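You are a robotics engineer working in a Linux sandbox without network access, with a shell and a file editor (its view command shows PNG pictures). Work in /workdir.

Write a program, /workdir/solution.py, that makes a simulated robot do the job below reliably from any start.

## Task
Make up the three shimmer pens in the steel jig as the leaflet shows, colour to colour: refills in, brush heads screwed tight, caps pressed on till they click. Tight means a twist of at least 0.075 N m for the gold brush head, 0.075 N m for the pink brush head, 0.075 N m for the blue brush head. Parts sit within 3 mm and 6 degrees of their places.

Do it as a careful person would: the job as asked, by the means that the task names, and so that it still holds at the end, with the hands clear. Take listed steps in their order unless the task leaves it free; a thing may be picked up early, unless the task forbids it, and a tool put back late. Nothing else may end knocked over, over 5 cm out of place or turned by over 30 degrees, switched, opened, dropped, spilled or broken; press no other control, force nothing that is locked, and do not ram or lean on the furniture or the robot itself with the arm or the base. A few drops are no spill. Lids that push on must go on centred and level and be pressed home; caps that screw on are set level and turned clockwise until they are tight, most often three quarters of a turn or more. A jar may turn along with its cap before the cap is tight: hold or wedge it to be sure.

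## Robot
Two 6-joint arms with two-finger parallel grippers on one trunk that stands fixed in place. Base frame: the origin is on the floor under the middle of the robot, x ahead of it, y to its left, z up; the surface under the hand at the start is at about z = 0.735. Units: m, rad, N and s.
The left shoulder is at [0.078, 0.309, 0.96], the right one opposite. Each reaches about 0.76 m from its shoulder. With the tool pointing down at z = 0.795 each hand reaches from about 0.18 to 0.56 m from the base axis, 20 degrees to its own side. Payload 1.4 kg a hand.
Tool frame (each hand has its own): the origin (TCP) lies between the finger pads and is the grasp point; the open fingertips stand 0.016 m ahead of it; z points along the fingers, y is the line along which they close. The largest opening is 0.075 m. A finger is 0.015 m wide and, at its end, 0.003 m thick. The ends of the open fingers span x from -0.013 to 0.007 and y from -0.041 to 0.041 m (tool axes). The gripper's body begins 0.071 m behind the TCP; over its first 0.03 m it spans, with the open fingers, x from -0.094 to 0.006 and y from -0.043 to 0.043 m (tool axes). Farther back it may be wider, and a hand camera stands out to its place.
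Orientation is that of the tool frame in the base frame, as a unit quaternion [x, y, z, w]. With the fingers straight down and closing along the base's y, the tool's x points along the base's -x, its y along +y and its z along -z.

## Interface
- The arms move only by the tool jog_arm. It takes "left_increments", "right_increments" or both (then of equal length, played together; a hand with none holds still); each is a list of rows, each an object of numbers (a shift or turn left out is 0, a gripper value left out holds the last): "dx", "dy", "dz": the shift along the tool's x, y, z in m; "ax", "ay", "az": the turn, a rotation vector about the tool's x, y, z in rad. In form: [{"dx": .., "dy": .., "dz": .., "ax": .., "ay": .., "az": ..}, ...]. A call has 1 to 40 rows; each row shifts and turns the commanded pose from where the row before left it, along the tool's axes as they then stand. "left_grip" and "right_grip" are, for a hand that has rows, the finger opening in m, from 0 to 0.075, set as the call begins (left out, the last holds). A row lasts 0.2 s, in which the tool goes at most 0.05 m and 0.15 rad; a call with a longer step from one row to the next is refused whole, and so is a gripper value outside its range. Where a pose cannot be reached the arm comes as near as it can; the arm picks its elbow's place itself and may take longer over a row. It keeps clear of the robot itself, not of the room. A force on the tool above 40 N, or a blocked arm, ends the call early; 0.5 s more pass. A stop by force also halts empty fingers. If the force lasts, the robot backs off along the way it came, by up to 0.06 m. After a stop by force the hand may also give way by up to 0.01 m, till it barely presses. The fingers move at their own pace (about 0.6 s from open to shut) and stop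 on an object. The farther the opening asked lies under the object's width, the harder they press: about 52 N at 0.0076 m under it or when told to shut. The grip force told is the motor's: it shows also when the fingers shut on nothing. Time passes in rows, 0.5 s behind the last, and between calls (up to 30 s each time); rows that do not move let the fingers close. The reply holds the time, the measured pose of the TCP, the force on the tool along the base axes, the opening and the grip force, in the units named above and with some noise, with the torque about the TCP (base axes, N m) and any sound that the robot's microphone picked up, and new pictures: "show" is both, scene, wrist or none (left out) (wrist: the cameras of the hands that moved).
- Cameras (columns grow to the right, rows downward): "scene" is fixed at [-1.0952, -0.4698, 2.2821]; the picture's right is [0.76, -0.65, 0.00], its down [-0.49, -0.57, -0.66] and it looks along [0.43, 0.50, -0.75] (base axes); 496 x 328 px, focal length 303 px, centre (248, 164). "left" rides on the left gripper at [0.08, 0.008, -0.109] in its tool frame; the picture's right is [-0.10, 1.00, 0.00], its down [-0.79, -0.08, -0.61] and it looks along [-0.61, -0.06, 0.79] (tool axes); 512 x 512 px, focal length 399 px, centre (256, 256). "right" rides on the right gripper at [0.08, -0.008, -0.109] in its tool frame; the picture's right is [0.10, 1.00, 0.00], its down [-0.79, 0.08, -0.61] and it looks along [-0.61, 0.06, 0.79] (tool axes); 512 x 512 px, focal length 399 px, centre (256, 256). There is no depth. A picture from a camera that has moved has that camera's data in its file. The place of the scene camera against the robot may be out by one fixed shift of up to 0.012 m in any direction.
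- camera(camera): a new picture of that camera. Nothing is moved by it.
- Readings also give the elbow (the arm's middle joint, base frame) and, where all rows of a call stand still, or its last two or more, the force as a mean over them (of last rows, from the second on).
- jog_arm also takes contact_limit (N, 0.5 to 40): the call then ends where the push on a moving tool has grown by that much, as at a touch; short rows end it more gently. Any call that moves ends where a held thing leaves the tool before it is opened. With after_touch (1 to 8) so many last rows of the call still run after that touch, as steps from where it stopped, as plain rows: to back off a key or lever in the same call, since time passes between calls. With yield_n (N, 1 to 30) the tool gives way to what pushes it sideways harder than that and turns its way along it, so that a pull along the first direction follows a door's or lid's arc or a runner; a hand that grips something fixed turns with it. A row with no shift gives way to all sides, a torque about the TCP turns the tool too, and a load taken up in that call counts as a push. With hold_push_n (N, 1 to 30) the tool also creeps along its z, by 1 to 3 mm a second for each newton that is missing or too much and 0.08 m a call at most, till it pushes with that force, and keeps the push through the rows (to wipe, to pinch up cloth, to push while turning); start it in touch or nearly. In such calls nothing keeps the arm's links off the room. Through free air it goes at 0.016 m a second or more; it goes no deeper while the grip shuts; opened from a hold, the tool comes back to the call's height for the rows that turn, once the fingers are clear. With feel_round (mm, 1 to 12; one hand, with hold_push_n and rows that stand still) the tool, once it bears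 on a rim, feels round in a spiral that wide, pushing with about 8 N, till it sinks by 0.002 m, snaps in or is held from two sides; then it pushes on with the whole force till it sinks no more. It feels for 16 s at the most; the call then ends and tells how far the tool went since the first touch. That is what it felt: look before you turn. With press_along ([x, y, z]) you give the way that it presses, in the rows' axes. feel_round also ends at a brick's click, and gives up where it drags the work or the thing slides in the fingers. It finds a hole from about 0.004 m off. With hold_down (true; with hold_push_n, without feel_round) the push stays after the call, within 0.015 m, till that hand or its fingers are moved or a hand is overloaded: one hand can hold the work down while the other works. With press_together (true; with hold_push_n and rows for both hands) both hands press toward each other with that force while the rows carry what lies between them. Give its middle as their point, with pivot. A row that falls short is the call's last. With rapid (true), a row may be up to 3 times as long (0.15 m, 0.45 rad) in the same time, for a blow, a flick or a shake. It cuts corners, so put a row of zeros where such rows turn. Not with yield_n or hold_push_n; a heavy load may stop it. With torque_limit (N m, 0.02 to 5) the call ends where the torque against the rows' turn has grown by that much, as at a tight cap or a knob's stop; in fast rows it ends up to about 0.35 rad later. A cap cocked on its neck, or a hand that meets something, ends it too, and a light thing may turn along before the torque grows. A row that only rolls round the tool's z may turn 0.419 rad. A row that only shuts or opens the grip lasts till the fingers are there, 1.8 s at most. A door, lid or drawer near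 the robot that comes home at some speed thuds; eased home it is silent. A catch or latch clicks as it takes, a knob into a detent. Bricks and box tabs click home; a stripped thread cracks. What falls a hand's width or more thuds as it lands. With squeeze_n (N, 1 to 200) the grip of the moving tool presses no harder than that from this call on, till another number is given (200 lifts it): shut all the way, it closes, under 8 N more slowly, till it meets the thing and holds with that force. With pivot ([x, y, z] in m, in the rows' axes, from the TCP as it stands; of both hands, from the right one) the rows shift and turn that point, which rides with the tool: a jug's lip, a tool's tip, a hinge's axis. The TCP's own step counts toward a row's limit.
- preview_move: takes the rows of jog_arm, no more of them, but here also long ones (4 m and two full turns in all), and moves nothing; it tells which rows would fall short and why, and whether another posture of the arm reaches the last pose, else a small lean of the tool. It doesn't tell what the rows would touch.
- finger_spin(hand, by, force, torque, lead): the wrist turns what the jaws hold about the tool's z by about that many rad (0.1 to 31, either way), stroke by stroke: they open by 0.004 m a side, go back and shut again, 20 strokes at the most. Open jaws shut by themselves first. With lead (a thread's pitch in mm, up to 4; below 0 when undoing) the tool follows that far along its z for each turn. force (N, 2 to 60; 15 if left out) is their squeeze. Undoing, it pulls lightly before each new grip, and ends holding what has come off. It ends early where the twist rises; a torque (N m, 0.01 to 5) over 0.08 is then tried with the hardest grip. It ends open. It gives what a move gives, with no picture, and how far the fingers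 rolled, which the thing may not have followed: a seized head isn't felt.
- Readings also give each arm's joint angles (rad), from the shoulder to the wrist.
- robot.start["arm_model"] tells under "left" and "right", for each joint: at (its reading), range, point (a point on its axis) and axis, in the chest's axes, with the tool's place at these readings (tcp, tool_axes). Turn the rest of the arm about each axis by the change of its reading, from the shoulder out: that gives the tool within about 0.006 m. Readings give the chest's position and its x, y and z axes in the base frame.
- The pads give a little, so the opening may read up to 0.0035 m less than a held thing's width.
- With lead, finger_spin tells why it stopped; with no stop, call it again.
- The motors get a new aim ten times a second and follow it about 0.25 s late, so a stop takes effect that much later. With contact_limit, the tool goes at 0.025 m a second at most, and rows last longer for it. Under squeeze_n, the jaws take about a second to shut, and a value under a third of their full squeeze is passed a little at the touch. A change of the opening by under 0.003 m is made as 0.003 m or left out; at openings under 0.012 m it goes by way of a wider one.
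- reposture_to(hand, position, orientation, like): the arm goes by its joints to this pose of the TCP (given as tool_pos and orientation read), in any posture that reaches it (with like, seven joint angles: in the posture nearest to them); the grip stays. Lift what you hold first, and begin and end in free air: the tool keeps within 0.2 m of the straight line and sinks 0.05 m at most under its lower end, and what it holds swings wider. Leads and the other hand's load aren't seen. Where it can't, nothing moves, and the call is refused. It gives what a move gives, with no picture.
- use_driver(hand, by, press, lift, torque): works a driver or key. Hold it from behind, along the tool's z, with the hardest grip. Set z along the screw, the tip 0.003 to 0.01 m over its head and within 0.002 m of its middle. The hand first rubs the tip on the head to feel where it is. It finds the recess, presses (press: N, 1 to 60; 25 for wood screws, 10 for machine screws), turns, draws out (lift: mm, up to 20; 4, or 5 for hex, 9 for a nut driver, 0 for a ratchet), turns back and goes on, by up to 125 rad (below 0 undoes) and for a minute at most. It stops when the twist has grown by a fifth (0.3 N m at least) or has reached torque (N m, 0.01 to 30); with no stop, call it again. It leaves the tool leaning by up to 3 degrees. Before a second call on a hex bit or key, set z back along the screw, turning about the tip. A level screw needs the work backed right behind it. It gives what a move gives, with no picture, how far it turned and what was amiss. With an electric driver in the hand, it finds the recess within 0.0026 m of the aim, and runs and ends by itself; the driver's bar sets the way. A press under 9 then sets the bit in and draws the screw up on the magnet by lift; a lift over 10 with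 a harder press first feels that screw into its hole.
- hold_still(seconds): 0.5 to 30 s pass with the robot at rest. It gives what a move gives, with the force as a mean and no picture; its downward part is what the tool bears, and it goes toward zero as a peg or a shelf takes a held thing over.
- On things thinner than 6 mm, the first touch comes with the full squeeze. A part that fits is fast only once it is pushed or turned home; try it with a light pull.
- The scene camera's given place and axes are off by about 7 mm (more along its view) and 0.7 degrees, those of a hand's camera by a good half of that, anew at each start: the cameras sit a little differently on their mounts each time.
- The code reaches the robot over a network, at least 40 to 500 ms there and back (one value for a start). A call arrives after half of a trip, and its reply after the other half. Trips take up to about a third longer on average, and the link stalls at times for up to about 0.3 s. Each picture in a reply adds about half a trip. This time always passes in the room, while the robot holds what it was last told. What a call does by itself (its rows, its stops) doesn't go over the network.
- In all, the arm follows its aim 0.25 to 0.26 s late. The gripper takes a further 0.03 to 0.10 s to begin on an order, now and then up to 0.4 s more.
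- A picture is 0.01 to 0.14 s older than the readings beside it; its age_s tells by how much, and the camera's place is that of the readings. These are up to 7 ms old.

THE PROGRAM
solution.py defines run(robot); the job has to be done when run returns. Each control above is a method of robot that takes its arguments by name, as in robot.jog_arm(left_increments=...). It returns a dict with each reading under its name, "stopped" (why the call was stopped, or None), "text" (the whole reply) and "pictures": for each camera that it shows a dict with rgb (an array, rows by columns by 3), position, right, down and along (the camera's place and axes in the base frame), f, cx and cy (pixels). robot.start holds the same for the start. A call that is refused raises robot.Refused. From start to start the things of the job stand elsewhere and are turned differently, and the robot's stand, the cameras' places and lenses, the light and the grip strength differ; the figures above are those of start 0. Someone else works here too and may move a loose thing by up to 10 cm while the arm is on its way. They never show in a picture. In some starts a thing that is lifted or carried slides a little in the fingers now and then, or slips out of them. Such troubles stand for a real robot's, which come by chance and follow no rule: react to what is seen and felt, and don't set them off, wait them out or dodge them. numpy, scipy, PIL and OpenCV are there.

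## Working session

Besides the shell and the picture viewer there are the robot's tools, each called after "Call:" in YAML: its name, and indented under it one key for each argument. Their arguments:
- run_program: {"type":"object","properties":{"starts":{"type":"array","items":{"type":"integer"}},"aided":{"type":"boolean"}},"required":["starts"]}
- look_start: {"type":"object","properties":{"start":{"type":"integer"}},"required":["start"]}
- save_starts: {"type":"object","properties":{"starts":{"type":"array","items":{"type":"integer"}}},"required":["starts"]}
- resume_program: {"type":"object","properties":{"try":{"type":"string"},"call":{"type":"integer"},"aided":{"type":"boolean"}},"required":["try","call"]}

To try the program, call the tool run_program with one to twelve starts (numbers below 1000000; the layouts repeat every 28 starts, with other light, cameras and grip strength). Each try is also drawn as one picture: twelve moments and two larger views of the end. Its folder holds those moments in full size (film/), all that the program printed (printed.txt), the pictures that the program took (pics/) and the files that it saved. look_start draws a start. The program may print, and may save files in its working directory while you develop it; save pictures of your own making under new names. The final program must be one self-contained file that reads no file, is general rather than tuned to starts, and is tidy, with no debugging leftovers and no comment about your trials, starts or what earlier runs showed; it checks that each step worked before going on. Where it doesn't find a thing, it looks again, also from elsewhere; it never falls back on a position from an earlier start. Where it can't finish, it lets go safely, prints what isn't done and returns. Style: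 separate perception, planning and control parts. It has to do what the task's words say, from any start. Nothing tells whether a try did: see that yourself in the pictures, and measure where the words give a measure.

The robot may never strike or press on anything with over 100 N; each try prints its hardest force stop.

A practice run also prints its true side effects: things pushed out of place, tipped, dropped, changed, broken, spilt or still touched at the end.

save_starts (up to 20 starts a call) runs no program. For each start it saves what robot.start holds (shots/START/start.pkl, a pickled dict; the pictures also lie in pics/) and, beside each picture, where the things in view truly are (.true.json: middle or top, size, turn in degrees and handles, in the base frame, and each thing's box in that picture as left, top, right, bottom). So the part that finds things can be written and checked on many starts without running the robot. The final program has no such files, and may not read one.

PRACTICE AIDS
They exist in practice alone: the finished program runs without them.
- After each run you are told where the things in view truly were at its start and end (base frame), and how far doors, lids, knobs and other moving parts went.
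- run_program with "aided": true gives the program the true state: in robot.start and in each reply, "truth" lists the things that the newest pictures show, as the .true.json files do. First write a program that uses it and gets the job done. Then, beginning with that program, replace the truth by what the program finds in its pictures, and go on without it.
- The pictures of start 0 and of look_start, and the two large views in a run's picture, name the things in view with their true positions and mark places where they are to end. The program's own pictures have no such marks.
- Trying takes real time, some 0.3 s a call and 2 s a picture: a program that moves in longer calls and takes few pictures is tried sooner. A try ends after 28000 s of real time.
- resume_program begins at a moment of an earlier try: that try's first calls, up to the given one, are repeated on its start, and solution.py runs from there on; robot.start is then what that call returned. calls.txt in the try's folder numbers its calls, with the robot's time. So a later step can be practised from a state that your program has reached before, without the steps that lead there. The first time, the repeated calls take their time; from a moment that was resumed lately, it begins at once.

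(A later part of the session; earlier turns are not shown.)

```bash
cd /workdir && cat dev/src/05_planning.py dev/src/07_control.py dev/src/08_job.py
```

```text
# ======================================================================================
# Planning
# ======================================================================================

def along_edges(piece, spacing):
    """Points spaced along the edges of a piece with few corners."""
    on_plane = np.abs(piece.points @ piece.planes[:, :3].T + piece.planes[:, 3]) < 1e-5
    points = []
    for i, j in itertools.combinations(range(len(piece.points)), 2):
        if (on_plane[i] & on_plane[j]).sum() >= 2:
            a, b = piece.points[[i, j]]
            points.append(np.linspace(a, b, int(np.linalg.norm(b - a) / spacing) + 2))
    return np.unique(np.vstack(points).round(5), axis=0)


BODY_POINTS = np.vstack([along_edges(piece, 0.015) for piece in HAND_BODY])
FINGER_POINTS = np.vstack([along_edges(piece, 0.008) for piece in FINGERS[1]])


def hand_points(opening):
    finger = FINGER_POINTS + opening / 2 * Y
    return np.vstack([BODY_POINTS, finger, finger * (1, -1, 1)])


def arm_balls(arm, q):
    """An arm's forearm and wrist as a row of balls."""
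    tool, joints, _ = arm.chain.frames(q)
    joints = apply(arm.calibration.tool(q) @ inv(tool), joints)
    middles = np.vstack([np.linspace(joints[2], joints[3], 6), joints[4], joints[5]])
    return np.c_[middles, np.full(len(middles), 0.045)]


class Space:
    """What an arm has to keep clear of."""
    FLOOR_GRACE = 0.003
    ARM_MARGIN = 0.03

    def __init__(self, mat, parts, solids, other=None):
        self.mat, self.solids = mat, solids
        self.balls = np.vstack([np.zeros((0, 4))] + [part.balls() for part in parts])
        self.other = np.zeros((0, 4))
        if other is not None:
            arm, q, opening = other
            points = apply(arm.calibration.tool(q), hand_points(opening)[::2])
            self.other = np.vstack([np.c_[points, np.zeros(len(points))], arm_balls(arm, q)])
            self.other[:, 3] += self.ARM_MARGIN

    def hand_gap(self, tool, opening):
        """The least distance between a hand and anything."""
        points = apply(tool, hand_points(opening))
        gaps = [(points[:, 2] - self.mat.floor(points, 0.003)).min() + self.FLOOR_GRACE]
        gaps += [piece.distance(apply(inv(where), points)).min() for piece, where in self.solids]
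        balls = np.vstack([self.balls, self.other])
        local = apply(inv(tool), balls[:, :3])
        near = np.linalg.norm(local + 0.08 * Z, axis=1) < 0.25
        if near.any():
            gaps += [(piece.distance(local[near] - where[:3, 3]) - balls[near, 3]).min()
                     for piece, where in hand_solids(np.eye(4), opening)]
        return min(gaps)

    def balls_gap(self, balls):
        middles, radii = balls[:, :3], balls[:, 3]
        gaps = [(middles[:, 2] - radii - self.mat.floor(middles, 0.01)).min()]
        gaps += [(piece.distance(apply(inv(where), middles)) - radii).min() for piece, where in self.solids]
        others = np.vstack([self.balls, self.other])
        if len(others):
            gaps.append((cdist(middles, others[:, :3]) - radii[:, None] - others[:, 3]).min())
        return min(gaps)

    def gap(self, arm, q, opening, load=None):
        """The same for a whole arm with its load, a part placed in the tool frame."""
        tool, balls = arm.calibration.tool(q), arm_balls(arm, q)
        if load:
            balls = np.vstack([balls, load.moved(tool).balls()])
        return min(self.hand_gap(tool, opening), self.balls_gap(balls))


def reach(arm, tool, room=0.04):
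    """Joint readings for a tool pose with some room left to move, or None."""
    if np.linalg.norm(apply(tool, arm.chain.wrist_in_tool) - arm.chain.points[1]) > 0.6:
        return None
    q = arm.calibration.joints(tool)
    return q if q is not None and arm.chain.room(q) > room else None


def line(arm, start, end, step):
    """Joint readings along a straight way of the tool, or None."""
    gap = pose_gap(start, end)
    count = int((np.linalg.norm(gap[:3]) + 0.15 * np.linalg.norm(gap[3:])) / step) + 1
    path = [reach(arm, blend(start, end, (k + 1) / count), 0.0) for k in range(count)]
    return None if any(q is None for q in path) else path


def route(arm, start, goal, space, opening, load=None):
    """The shortest of some ways through the joints' space that keeps clear, or None."""
    def between(a, b):
        return np.linspace(a, b, int(np.abs(b - a).max() / 0.04) + 2)[1:]

    def risen(q):
        tool = arm.calibration.tool(q)
        inward = unit((arm.chain.points[0] - tool[:3, 3]) * (1, 1, 0))
        shifts = [0.04 * Z, -0.05 * tool[:3, 2], 0.09 * Z + 0.02 * inward, 0.14 * Z + 0.07 * inward]
        found = [reach(arm, shifted(tool, shift), 0.0) for shift in shifts]
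        return [[q]] + [[q, above] for above in found if above is not None]

    @functools.cache
    def least_gap(a, b):
        return min(space.gap(arm, q, opening, load) for q in between(np.array(a), np.array(b)))

    high = np.r_[(start[0] + goal[0]) / 2, 0.1, 1.5, 1.0, arm.chain.rest[4], 0.0]
    ends = [min(0.02, space.gap(arm, q, opening, load)) for q in (start, goal)]
    ways = [(first, middle, last[::-1]) for first in risen(start) for last in risen(goal) for middle in ([], [high])]
    ways.sort(key=lambda way: np.abs(np.diff(sum(way, []), axis=0)).max(axis=1).sum())
    for wanted in (0.016, 0.008):
        for first, middle, last in ways:
            stops = first + middle + last
            needs = np.full(len(stops) - 1, wanted)
            needs[0] = min(needs[0], ends[0] - 0.001) if len(first) > 1 or len(stops) == 2 else wanted
            needs[-1] = min(needs[-1], ends[1] - 0.001) if len(last) > 1 or len(stops) == 2 else needs[-1]
            if all(least_gap(tuple(a), tuple(b)) >= need for a, b, need in zip(stops, stops[1:], needs)):
                return stops[1:]
    return None


def viewing_pose(arm, target, bearing, slope, distance, row):
    """The tool pose whose camera looks along a bearing, so steeply down, and has the target so far
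    above its picture's middle (an angle)."""
    axes = tool_axes(bearing, 52 * DEG + row - slope) @ arm.mount[:3, :3]
    return pose(target - distance * (axes @ rot(row * X) @ Z), axes) @ inv(arm.mount)


def plan_view(arm, points, space, bearing, slope, distance, hiding=(), turns=(0, 15, -15, 30, -30, 50, -50)):
    """Joint readings from which the camera sees some points about as wished, or None."""
    points = np.atleast_2d(points)
    choices = itertools.product(turns, (0, -10, 10, -20, 20), (1.0, 1.15, 1.35), (15, 22, 8))
    for turn, tip, scale, row in sorted(choices, key=lambda c: abs(c[0]) + abs(c[1]) + 70 * c[2] + abs(c[3] - 15)):
        tool = viewing_pose(arm, points.mean(axis=0), bearing + turn * DEG, slope + tip * DEG, distance * scale, row * DEG)
        q = reach(arm, tool)
        if q is None or space.gap(arm, q, OPEN) < 0.018:
            continue
        eye = (tool @ arm.mount)[:3, 3]
        if not any(piece.hides(apply(inv(where), eye), apply(inv(where), points)).any() for piece, where in hiding):
            return q
    return None


@dataclass
class Grip:
    """Where the fingers hold a part: so high up it, and leaning so far from its axis."""
    height: float
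    lean: float
    depth: float = 0.0

    def tool(self, part_pose, spin):
        return part_pose @ pose(self.height * Z, tool_axes(spin, self.lean)) @ pose(-self.depth * Z)
# ======================================================================================
# Control
# ======================================================================================

LOG = []


class Trouble(Exception):
    """A step did not work."""


def jog_row(A, B):
    return dict(zip(("dx", "dy", "dz", "ax", "ay", "az"), map(float, to_twist(inv(A) @ B))))


class Arm:
    """One arm, steered by its joints: each is a soft spring with friction, so its aim has to
    lead it by a lag that depends on its load and on the way it goes."""
    FRICTION = np.array([0.006, -0.002, 0.008, 0.010, 0.0106, 0.011])
    FRICTION_BY_LEVER = np.array([0.0, 0.063, 0.022, 0.066, 0.073, 0.0])
    SAG = np.array([0.0, 0.0034, -0.0054, 0.001, 0.0, 0.0])
    SAG_BY_LEVER = np.array([0.0, 0.018, -0.017, 0.052, 0.176, 0.0])
    SLIDING = np.array([0.5, 1.0, 1.0, 1.0, 1.0, 1.0])
    GAP_WEIGHT = np.array([1.0, 1.0, 0.6, 0.02, 0.02, 0.02])
    KICK = np.array([2.0, 1.5, 1.35, 1.3, 1.45, 1.25])
    KICK_SCATTER = np.array([0.002, 0.0007, 0.0008, 0.0008, 0.0005, 0.0005])

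    def __init__(self, rig, side):
        start = rig.robot.start
        self.rig, self.side = rig, side
        self.chain = Chain(start["arm_model"][side], np.round(start["chest position"], 2))
        self.calibration = Calibration(self.chain)
        self.aim = self.chain.rest.copy()
        self.q = self.chain.rest.copy()
        self.kick = np.zeros((3, 6))
        self.tints = []
        self.load = None
        self.read(start)
        self.mount = inv(self.chain.forward(self.q)) @ picture_pose(start["pictures"][side])

    def read(self, reply):
        """Join the coarse joint readings and the fine tool reading."""
        q = np.array(reply[self.side + "_joint angles"])[JOINTS]
        tool = pose(reply[self.side + "_tool_pos"], Rotation.from_quat(reply[self.side + "_orientation"]).as_matrix())
        weight = np.r_[[12.0] * 3, [1.0] * 3]
        jacobian = self.chain.jacobian(q) * weight[:, None]
        q = q + np.linalg.solve(jacobian.T @ jacobian + np.eye(6),
                                jacobian.T @ (pose_gap(self.chain.forward(q), tool) * weight))
        self.q = q
        self.opening = reply[self.side + "_gripper_width"]
        self.grip_force = reply[self.side + "_gripper_force"]

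    @property
    def tool(self):
        return self.calibration.tool(self.q, self.aim - self.q)

    def sag_and_friction(self, q):
        """The lead at which the joints rest easy, and how much more makes them slide."""
        lever = self.chain.jacobian(q, Calibration.HAND_MIDDLE)[2]
        return self.SAG + self.SAG_BY_LEVER * lever, self.FRICTION + self.FRICTION_BY_LEVER * np.abs(lever)

    def easy_aim(self, q):
        return q + self.sag_and_friction(q)[0]

    def send(self, aims, grip=None, rests=0, **options):
        """Lead the joints' aim through a list of angles."""
        rows, last = [], self.aim
        for aim in aims:
            gap = pose_gap(self.chain.forward(last), self.chain.forward(aim))
            count = int(max(np.linalg.norm(gap[:3]) / 0.035, np.linalg.norm(gap[3:]) / 0.11,
                            np.abs(aim - last).max() / 0.11)) + 1
            poses = [self.chain.forward(last + (aim - last) * k / count) for k in range(count + 1)]
            rows += [jog_row(A, B) for A, B in zip(poses, poses[1:])]
            last = aim
        rows += [{"dx": 0.0}] * rests
        if grip is not None:
            options[self.side + "_grip"] = float(grip)
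        self.aim = last.copy()
        for first in range(0, len(rows), 40):
            reply = self.rig.call("jog_arm", **{self.side + "_increments": rows[first:first + 40]}, **options)
            if reply["stopped"]:
                raise Trouble(f"the {self.side} arm was stopped: {reply['stopped']}")
        return reply

    def take_aim(self):
        """Set the aim outright to where the arm stands; rows alone let it drift."""
        self.aim = self.easy_aim(self.q)
        tool = self.chain.forward(self.aim)
        self.rig.call("reposture_to", hand=self.side, position=tool[:3, 3].tolist(),
                      orientation=Rotation.from_matrix(tool[:3, :3]).as_quat().tolist(),
                      like=np.insert(self.aim, 2, 0.0).tolist())

    def follow(self, path, grip=None):
        """Run through joint readings in one go."""
        self.kick *= 0.5
        aims, last = [], self.q
        for q in path:
            way = np.clip((q - last) / 0.004, -1, 1)
            for at in [last, q][bool(aims):]:
                sag, friction = self.sag_and_friction(at)
                aims.append(at + sag + way * friction * self.SLIDING)
            last = q
        self.send(aims, grip)
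        self.send([self.easy_aim(self.q)])

    def slide(self, tool, step=0.008):
        """Take the tool straight to a pose, so far in each row."""
        path = line(self, self.tool, tool, step)
        if path is None:
            raise Trouble(f"the {self.side} arm cannot go straight there")
        self.follow(path)

    def grip(self, opening, squeeze=200.0):
        self.send([], opening, rests=3, squeeze_n=float(squeeze))

    def nudge(self, gap, point, within):
        """Close a small gap at a point of the tool. A steady lead would make a joint stick and
        then jump, so each gets a short kick, whose strength is learnt from what the last ones did."""
        effect = self.chain.jacobian(self.q, point) * self.GAP_WEIGHT[:, None]
        levers = np.linalg.norm(effect, axis=0)
        step, left = np.zeros(6), gap * self.GAP_WEIGHT
        chosen = []
        while len(chosen) < 6 and (not chosen or np.linalg.norm(left) > within / 2):
            trials = []
            for joint in sorted(set(range(6)) - set(chosen)):
                turns = np.linalg.lstsq(effect[:, chosen + [joint]], gap * self.GAP_WEIGHT, rcond=None)[0]
                rest = gap * self.GAP_WEIGHT - effect[:, chosen + [joint]] @ turns
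                risk = np.linalg.norm(levers[chosen + [joint]] * (self.KICK_SCATTER[chosen + [joint]] + 0.35 * np.abs(turns)))
                trials.append((np.hypot(np.linalg.norm(rest), risk), joint, turns, rest))
            cost, joint, turns, rest = min(trials, key=lambda trial: trial[0])
            if chosen and cost > best:
                break
            chosen, best, left = chosen + [joint], cost, rest
            step[chosen] = turns
        sag, friction = self.sag_and_friction(self.q)
        way, before = np.sign(step).astype(int), self.q
        strength = self.KICK * friction + self.kick[way, np.arange(6)] + 2.0 * np.minimum(np.abs(step), 0.012)
        self.send([before + sag + way * strength, before + sag])
        short = way * (step - (self.q - before))
        self.kick[way, np.arange(6)] += np.clip(1.3 * short, -0.3 * friction, 0.2 * friction)
        LOG.append((self.side, step, way * strength, self.q - before, friction))

    def gap_to(self, tool, point):
        return pose_gap(self.tool @ pose(point), tool @ pose(point))

    def settle(self, tool, point=(0, 0, 0), within=0.0008, tries=8):
        """Bring a point of the tool to its place; gives the miss that is left."""
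        for k in range(tries + 1):
            gap = self.gap_to(tool, point)
            miss = np.linalg.norm(gap * self.GAP_WEIGHT)
            if miss < within or k == tries:
                break
            if miss > 0.005:
                self.follow([self.calibration.joints(tool)])
            else:
                self.nudge(gap, point, within)
        self.steps = k
        return miss


class Rig:
    """The robot with both arms and their cameras."""

    def __init__(self, robot):
        self.robot = robot
        self.arms = [Arm(self, "left"), Arm(self, "right")]
        self.left, self.right = self.arms
        self.reply = robot.start

    def call(self, name, **arguments):
        self.reply = getattr(self.robot, name)(**arguments)
        for arm in self.arms:
            arm.read(self.reply)
        return self.reply

    def picture(self, arm):
        return self.robot.camera(camera=arm.side)["pictures"][arm.side]

    def look(self, arm):
        """A new view from a hand. Where it shows the grid, the arm's model learns from it."""
        view = View(self.picture(arm), arm.tool @ arm.mount)
        tint = np.median(arm.tints, axis=0) if arm.tints else np.ones(3)
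        view.rgb /= tint
        found = locate_on_grid(view)
        if found:
            camera, doubt, colour = found
            seen = arm.calibration.learn(arm.q, arm.aim - arm.q, camera @ inv(arm.mount), doubt)
            if seen is not None:
                view.camera, view.on_grid = seen @ arm.mount, True
                if len(arm.tints) < 7:
                    arm.tints.append(tint * colour / MAT_RGB)
                    view.rgb *= tint / np.median(arm.tints, axis=0)
        view.hands = [solid for each in self.arms for solid in hand_solids(each.tool, each.opening)]
        return view
# ======================================================================================
# The job
# ======================================================================================

class Bench:
    """What is known of the desk, and the looking and moving that keeps it up to date."""

    def __init__(self, rig):
        self.rig = rig
        self.mat = Mat(np.array([0.2, -1.0]), np.array([0.76, 1.0]))
        self.jig = None
        self.parts = {}
        self.stands = []
        self.views = []

    def other(self, arm):
        return self.rig.right if arm is self.rig.left else self.rig.left

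    def solids(self):
        leaflet = (BACKDROP, pose((self.mat.high[0] + 0.012, 0, MAT_Z)))
        return self.stands + [leaflet] + (self.jig.solids() if self.jig else [])

    def space(self, arm, skip=(), alone=False):
        other = self.other(arm)
        return Space(self.mat, [part for part in self.parts.values() if part not in skip], self.solids(),
                     None if alone else (other, other.q, other.opening))

    def blockers(self, *skip):
        return self.solids() + [solid for part in self.parts.values() if part not in skip for solid in part.solids()]

    def travel(self, arm, q, opening=None, skip=()):
        stops = route(arm, arm.q, q, self.space(arm, skip), max(arm.opening, opening or 0), arm.load)
        if stops is None:
            raise Trouble(f"no clear way for the {arm.side} arm")
        arm.follow(stops, opening)
        arm.take_aim()

    def park(self, arm):
        side = 1 if arm is self.rig.left else -1
        q = np.r_[0.1 * side, 0.1, 1.6, 1.2, arm.chain.rest[4], 0.0]
        if np.abs(arm.q - q).max() > 0.1:
            self.travel(arm, q)

    def look_at(self, arm, points, turn=0.0, slope=55 * DEG, distance=0.32, hiding=()):
        """A view of some points, turned so far from the arm's own bearing; or None."""
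        bearing = azimuth(np.atleast_2d(points).mean(axis=0) - arm.chain.points[0]) + turn
        q = plan_view(arm, points, self.space(arm), bearing, slope, distance, hiding)
        if q is None:
            return None
        self.travel(arm, q, OPEN)
        return self.rig.look(arm)

    def learn_mount(self, arm):
        shots = []
        for opening in (0.035, OPEN):
            arm.grip(opening)
            shots.append((self.rig.picture(arm), arm.opening))
        mount, support = fit_mount(shots, arm.mount)
        if support > 0.7:
            arm.mount = mount
        return support > 0.7

    def survey(self):
        for arm, side in ((self.rig.left, 1), (self.rig.right, -1)):
            unknown = [(box((0.25, 0.8), (-0.8, 0.8), (0.7, 0.85)), np.eye(4))]
            self.stands += unknown
            self.travel(arm, plan_view(arm, (0.52, 0.15 * side, MAT_Z), self.space(arm), -0.3 * side, 60 * DEG, 0.33))
            self.learn_mount(arm)
            views = [self.look_at(arm, (0.52, y * side - 0.02, MAT_Z), turn * side, slope * DEG)
                     for y, turn, slope in ((0.15, 0.0, 60), (0.08, 0.3, 53), (0.0, -0.3, 47), (-0.03, 0.3, 42))]
            views = [view for view in views if view and view.on_grid]
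            jig = find_jig(views)
            if self.jig:
                cells = np.round((self.jig.pose - jig.pose)[:3, 3] / GRID_PITCH) * GRID_PITCH
                arm.calibration.move_world(cells)
                for view in views:
                    view.move(cells)
            else:
                self.jig = jig
            places = (((0.02, 0.22, 0.8, 50), (0.02, 0.22, 0.0, 55), (0.02, 0.22, -0.6, 50)) if side > 0 else
                      ((0.1, 0.17, 0.6, 50), (-0.1, 0.17, -0.6, 72), (-0.12, 0.36, -0.4, 72), (0.1, 0.35, -0.6, 50)))
            for x, y, turn, slope in places:
                views.append(self.look_at(arm, self.jig.pose[:3, 3] + (x, y * side, -JIG_HEIGHT), turn * side, slope * DEG))
            self.views.append([view for view in views if view])
            self.park(arm)
            self.stands = []
        self.mat = find_mat(sum(self.views, []))
        for views, kinds in zip(self.views, ((BARREL, REFILL), (HEAD, CAP))):
            for colour in COLOURS:
                for part in find_parts(views, kinds, colour, self.mat, list(self.parts.values()), self.jig.solids()):
                    self.parts[part.kind, colour] = part
        self.stands = [(STAND, pose(part.at(0))) for part in self.parts.values() if part.axis[2] > 0.9]
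```

```bash
cd /workdir && cat dev/x0.py dev/x1.py dev/du.py dev/mont.py; ls runs/020_start1; cat runs/020_start1/printed.txt | head -80
```

```text
import pickle, time, traceback
np.set_printoptions(precision=2,suppress=True,linewidth=170)
def dump(B,name='state.pkl'):
    rig=B.rig; robot=rig.robot; views=B.views; rig.robot=None; B.views=[]; reply=rig.reply; rig.reply=None
    pickle.dump((B,NCALL[0]),open(name,'wb')); rig.robot=robot; B.views=views; rig.reply=reply
NCALL=[0]
def snap(view,name,parts=(),centre=None,scale=2):
    im=cv2.resize(np.clip(view.rgb[...,::-1],0,255).astype('u1'),None,fx=scale,fy=scale,interpolation=cv2.INTER_CUBIC)
    for part in parts:
        for p,w in part.solids():
            cv2.polylines(im,[cv2.convexHull(((view.project(apply(w,p.points))*scale-0.5)*8).astype('i4'))],True,(0,0,255),1,cv2.LINE_AA,3)
    if centre is not None: im=cv2.getRectSubPix(im,(460,460),tuple(map(float,view.project(centre)*scale)))
    SN[0]+=1; cv2.putText(im,name,(4,16),0,0.55,(0,255,255),2); cv2.imwrite('snap%03d.png'%SN[0],im)
SN=[0]
def plan_standing(B,arm,part,target,height,spins,place_spins,opening):
    best=None; space=B.space(arm,[part],True)
    def options(grip,P,spins,lift):
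        out=[]
        for s in spins:
            T=grip.tool(P,s); qs=[reach(arm,shifted(T,z*Z),0.06) for z in (0,lift)]
            if any(q is None for q in qs): continue
            g=space.hand_gap(T,opening)
            if g>0.004: out.append((min(g,0.015)*100+min(min(arm.chain.room(q) for q in qs),0.2)*5,s))
        return max(out,default=None)
    for lean in np.arange(15,66,5)*DEG:
        grip=Grip(height,lean); a=options(grip,part.pose,spins,0.04); b=options(grip,target,place_spins,0.04 if part.kind is BARREL else 0.085)
        if a and b and (best is None or a[0]+b[0]-lean>best[0]): best=(a[0]+b[0]-lean,grip,a[1],b[1])
    return best
def observe(B,arm,points,tool,opening):
    eye=B.other(arm); q=arm.calibration.joints(tool)
    space=Space(B.mat,list(B.parts.values()),B.solids(),(arm,q,opening))
    b=azimuth(tool[:3,1]); own=azimuth(np.mean(points,axis=0)-eye.chain.points[0]); b=own+wrap(b-own,np.pi)
    qe=plan_view(eye,points,space,b,35*DEG,0.22,hand_solids(tool,opening))
    B.travel(eye,qe,OPEN); return eye
def pick(B,arm,part,grip,spin,opening,squeeze,lift):
    T=grip.tool(part.pose,spin); pre=T@pose(-0.035*Z)
    B.travel(arm,reach(arm,pre),opening)
    v=B.rig.look(arm); f=fit_part(part,[v],free_spread(part,0.001,0.0007,0.01),B.blockers(part))
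    print('prefit',v.on_grid,'%.2f'%f.support,pose_gap(part.pose,f.pose)*1e3); part.pose=f.pose
    T=grip.tool(part.pose,spin); arm.slide(T,0.005); m=arm.settle(T)
    arm.grip(0.0,squeeze); print('settle %.1f'%(m*1e3),arm.steps,'width',arm.opening,arm.grip_force,'moved',arm.gap_to(T,(0,0,0))*1e3)
    del B.parts[part.kind,part.colour]; arm.load=part.moved(inv(T))
    arm.slide(shifted(arm.tool,lift*Z),0.005)
def measure(B,arm,eye,name=None):
    views=[B.rig.look(arm),B.rig.look(eye)]; part=arm.load.moved(arm.tool)
    f=fit_part(part,views,free_spread(part,0.002,0.002,0.04),B.blockers(),(5,3,2)); d=pose_gap(part.pose,f.pose); part.pose=f.pose; arm.load=part.moved(inv(arm.tool))
    print(' held',[v.on_grid for v in views],'%.2f'%f.support,f.count,d*1e3)
    if name:
        for v in views: snap(v,name,[part],part.at(0.015))
    return part,views
def run(robot):
    rig=Rig(robot); B=Bench(rig); t=time.time(); B.survey(); print(len(B.parts),time.time()-t,rig.reply['time_s'])
    arm=rig.left
    for colour in ('blue','pink','gold'):
        part=B.parts[BARREL,colour]; mouth=B.jig.socket(colour); target=mouth@pose(-SOCKET_DEPTH*Z); six=np.arange(6)*60*DEG
        _,grip,s0,s1=plan_standing(B,arm,part,target,0.066,six,six,0.036); print(colour,grip,s0/DEG,s1/DEG)
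        B.park(rig.right)
        pick(B,arm,part,grip,s0,0.036,20,0.04)
        goal=mouth@pose(rotation=rot((s1-s0)*Z)); T=shifted(goal,0.012*Z)@inv(arm.load.pose)
        B.travel(arm,reach(arm,T)); eye=observe(B,arm,[mouth[:3,3],mouth[:3,3]+0.03*Z],T,arm.opening)
        measure(B,arm,eye)
        hover=shifted(goal,0.003*Z); arm.slide(hover@inv(arm.load.pose),0.003); arm.settle(hover@inv(arm.load.pose),arm.load.pose[:3,3])
        for k in range(8):
            part,views=measure(B,arm,eye,colour if k==0 else None); gap=pose_gap(part.pose,hover); print('  gap',gap*1e3)
            if np.linalg.norm(gap[:2])<0.0005: break
            arm.nudge(gap,arm.load.pose[:3,3],0.0004)
        for z in (-0.004,-0.015,-0.024,-0.03):
            arm.slide(shifted(goal,z*Z)@inv(arm.load.pose),0.002); print('  at',z,(arm.load.moved(arm.tool).at(0)-mouth[:3,3])*1e3,rig.reply['left_ft_force'])
        part,views=measure(B,arm,eye,colour+' in'); print('  depth',(part.at(0)-mouth[:3,3])*1e3)
        arm.grip(0.036); arm.load=None; arm.slide(arm.tool@pose(-0.04*Z)); B.parts[BARREL,colour]=part
        views=[rig.look(arm),rig.look(eye)]; f=fit_part(part,views,free_spread(part,0.002,0.003,0.04),B.blockers(part)); part.pose=f.pose
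        print('  rest',f.support,(part.at(0)-mouth[:3,3])*1e3,(part.at(0.085)-mouth[:3,3])*1e3)
    dump(B)
from lib import *
import json,glob,pickle,sys
np.set_printoptions(precision=2,suppress=True,linewidth=170)
def loadpic(f):
    j=json.load(open(f.replace('.png','.json'))); p=dict(j); p['rgb']=cv2.imread(f)[...,::-1].copy(); return p
STARTS=(1,3,6,10,13,16,19,22,25,27)
def survey(s):
    d=pickle.load(open(f'/workdir/runs/019_start{s}/log.pkl','rb')); out={'left':[],'right':[]}
    for side in out:
        V=[v for v in d['views'] if 'rgb' in v and v['side']==side]
        col=np.median([v['colour'] for v in V if v['on_grid']],axis=0)
        for v in V:
            w=View(dict(rgb=v['rgb'],f=v['f'],cx=v['c'][0],cy=v['c'][1]),v['camera'].copy()); w.on_grid=v['on_grid']
            w.rgb*=MAT_RGB/col; w.hands=hand_solids(v['tool'],v['opening']); out[side].append(w)
    return out,d['truth']
def to_true(views,shift):
    for v in views:
        v.camera=shifted(v.camera,shift); v.hands=[(p,shifted(w,shift)) for p,w in v.hands]
def draw(view,solids=(),pts=None,col=(255,255,255),im=None,scale=1):
    if im is None: im=cv2.resize(np.clip(view.rgb[...,::-1],0,255).astype('u1'),None,fx=scale,fy=scale,interpolation=cv2.INTER_CUBIC)
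    for p,w in solids:
        P=apply(w,p.points)
        if ((P-view.eye)@view.camera[:3,2]).min()>0.01: cv2.polylines(im,[cv2.convexHull(((view.project(P)*scale-0.5)*8).astype('i4'))],True,col,1,cv2.LINE_AA,3)
    if pts is not None:
        for u in view.project(pts)*scale: cv2.circle(im,(int(u[0]),int(u[1])),1,col,-1)
    return im
NAMES={'barrel':'pen barrel','refill':'shimmer refill','brush head':'brush head','cap':'pen cap'}
def true_survey(s):
    V,tr=survey(s); off=pickle.load(open('/workdir/dev/off.pkl','rb'))
    for side in V: to_true(V[side],-off[s,side])
    return V,tr
def true_part(tr,kind,colour,flip=1):
    t=tr[f'{colour} {NAMES[kind.name]}']; tilt=t['tilt']*DEG
    axis=Z*np.cos(tilt)+flip*heading((t['yaw']-90)*DEG)*np.sin(tilt)
    return Part(kind,colour,axis_pose(np.array(t['centre'])-axis*kind.length/2,axis))
import sys,cv2,numpy as np
def mont(files,out,cols=3,scale=1.0):
    ims=[cv2.imread(f) if isinstance(f,str) else f for f in files]
    ims=[cv2.resize(i,None,fx=scale,fy=scale,interpolation=cv2.INTER_CUBIC if scale>1 else cv2.INTER_AREA) for i in ims]
    h=max(i.shape[0] for i in ims); w=max(i.shape[1] for i in ims)
    rows=(len(ims)+cols-1)//cols
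    M=np.zeros((rows*h,cols*w,3),np.uint8)
    for k,i in enumerate(ims):
        if isinstance(files[k],str): cv2.putText(i,files[k].split('/')[-1],(4,14),0,0.45,(0,0,255),1)
        M[k//cols*h:k//cols*h+i.shape[0],k%cols*w:k%cols*w+i.shape[1]]=i
    cv2.imwrite(out,M)
if __name__=='__main__':
    mont(sys.argv[4:],sys.argv[1],int(sys.argv[2]),float(sys.argv[3]))
calls.txt
film
film.png
pics
printed.txt
snap001.png
snap002.png
snap003.png
snap004.png
snap005.png
snap006.png
snap007.png
snap008.png
snap009.png
snap010.png
snap011.png
snap012.png
solution.py
state.pkl
12 53.4787335395813 93.1
blue Grip(height=0.066, lean=np.float64(0.6108652381980153), depth=0.0) 300.0 300.0
prefit True 0.84 [-0.03  0.25 -0.19  0.81  2.37 -8.16]
settle 0.7 2 width 0.0175 16.1 moved [ 0.23  0.71 -0.36  7.96  5.01 -1.65]
 held [True, True] 0.76 238 [-0.2   0.73  1.1   3.81  0.84 36.85]
 held [True, True] 0.78 242 [ -0.14  -0.04  -0.08   1.5    0.17 -38.72]
  gap [ 0.29  0.06  0.19 -7.56  4.11 50.76]
  at -0.004 [-0.13  0.69 -6.26] [3.2, -2.7, -0.2]
  at -0.015 [  1.6    1.64 -12.18] [3.0, -2.9, 0.5]
  at -0.024 [  0.69   0.09 -17.68] [-1.0, 1.5, 0.2]
  at -0.03 [  0.71   0.2  -21.88] [-4.8, 4.3, -2.1]
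 held [True, True] 0.62 122 [ 0.16  0.1  -1.12  1.5   0.56 31.01]
  depth [  0.83  -0.09 -22.55]
  rest 0.7307692307692307 [  0.79  -0.09 -22.47] [ 0.59 -0.22 62.53]
pink Grip(height=0.066, lean=np.float64(0.4363323129985824), depth=0.0) 300.0 300.0
prefit True 0.83 [-0.27  0.52 -0.52 -2.4  -0.45 -6.36]
settle 0.8 7 width 0.0175 16.0 moved [-0.25 -0.51 -0.3  30.1  -2.52 20.01]
 held [True, True] 0.78 240 [-0.3   2.06  0.78 28.22  0.43 10.15]
 held [True, True] 0.78 236 [-0.14 -0.05  0.03  0.01  2.88 -2.89]
  gap [ 1.03  1.17  0.38 -6.77  6.49 22.94]
 held [True, True] 0.78 236 [-0.08 -0.01 -0.02 -1.51  1.26 -3.94]
  gap [  0.19  -0.19   0.48 -10.68   8.61  23.99]
  at -0.004 [-0.42 -0.6  -1.46] [7.3, -5.7, -0.4]
  at -0.015 [-0.6  -1.17 -8.69] [-0.4, 1.1, -0.7]
  at -0.024 [ -0.45  -1.15 -19.38] [4.0, -3.4, 0.9]
  at -0.03 [  0.26  -0.67 -21.14] [4.0, -2.8, 1.8]
 held [True, True] 0.68 132 [ -0.27  -0.13   0.71  -0.86   3.98 -26.02]
  depth [  0.21  -0.56 -20.14]
  rest 0.807843137254902 [  0.4   -0.48 -22.41] [ 0.25 -0.52 62.59]
gold Grip(height=0.066, lean=np.float64(0.2617993877991494), depth=0.0) 300.0 300.0
prefit True 0.76 [ 0.29 -0.04  0.94  4.31 -3.83  6.14]
settle 0.7 6 width 0.0178 15.7 moved [ 0.65 -0.05 -0.72 18.39 -3.53 11.37]
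 held [True, True] 0.73 198 [  0.64  -0.27   0.11  -4.96 -10.13  13.66]
 held [True, True] 0.62 170 [-0.38  0.52 -0.44 16.4  10.22 -9.47]
  gap [ -0.64  -1.51  -0.95 -26.88  -4.62  13.2 ]
 held [True, True] 0.68 177 [  0.11  -0.34   0.2   -8.72  -4.06 -10.49]
  gap [ -0.18  -0.29  -1.12 -14.67  -2.68  24.71]
  at -0.004 [  0.08  -0.66 -10.09] [3.5, -2.7, -0.3]
  at -0.015 [  0.38  -0.49 -18.98] [-2.0, 0.8, -1.4]
  at -0.024 [  0.24  -0.29 -22.27] [4.3, -2.6, 1.1]
  at -0.03 [  0.85   0.06 -22.47] [4.7, -4.1, 0.6]
 held [True, True] 0.70 117 [-0.34  0.19 -0.25  6.76  8.4  -3.03]
  depth [ -0.03  -0.36 -22.31]
  rest 0.6954545454545454 [  0.39  -0.01 -22.5 ] [ 0.1  -0.24 62.5 ]
Traceback (most recent call last):
  File "solution.py", line 1506, in run
    dump(B)
    ~~~~^^^
  File "solution.py", line 1436, in dump
    pickle.dump((B,NCALL[0]),open(name,'wb')); rig.robot=robot; B.views=views; rig.reply=reply
    ~~~~~~~~~~~^^^^^^^^^^^^^^^^^^^^^^^^^^^^^^
_pickle.PicklingError: Can't pickle <class '<run_path>.Bench'>: import of module '<run_path>' failed
```

```bash
cd /workdir && python3 dev/mont.py /tmp/m.png 4 0.8 runs/020_start1/snap*.png; head -5 runs/020_start1/calls.txt; tail -5 runs/020_start1/calls.txt; tail -20 runs/020_start1/printed.txt; ls start0/pics
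```

```text
1 2.9 s jog_arm
2 3.8 s jog_arm
3 4.7 s reposture_to
4 6.3 s jog_arm
5 6.5 s camera
233 319.7 s jog_arm
234 321.7 s jog_arm
235 322.8 s jog_arm
236 322.9 s camera
237 323.3 s camera
  gap [ -0.18  -0.29  -1.12 -14.67  -2.68  24.71]
  at -0.004 [  0.08  -0.66 -10.09] [3.5, -2.7, -0.3]
  at -0.015 [  0.38  -0.49 -18.98] [-2.0, 0.8, -1.4]
  at -0.024 [  0.24  -0.29 -22.27] [4.3, -2.6, 1.1]
  at -0.03 [  0.85   0.06 -22.47] [4.7, -4.1, 0.6]
 held [True, True] 0.70 117 [-0.34  0.19 -0.25  6.76  8.4  -3.03]
  depth [ -0.03  -0.36 -22.31]
  rest 0.6954545454545454 [  0.39  -0.01 -22.5 ] [ 0.1  -0.24 62.5 ]
Traceback (most recent call last):
  File "solution.py", line 1506, in run
    dump(B)
    ~~~~^^^
  File "solution.py", line 1436, in dump
    pickle.dump((B,NCALL[0]),open(name,'wb')); rig.robot=robot; B.views=views; rig.reply=reply
    ~~~~~~~~~~~^^^^^^^^^^^^^^^^^^^^^^^^^^^^^^
_pickle.PicklingError: Can't pickle <class '<run_path>.Bench'>: import of module '<run_path>' failed
000_left.json
000_left.png
000_right.json
000_right.png
000_scene.json
000_scene.png
```

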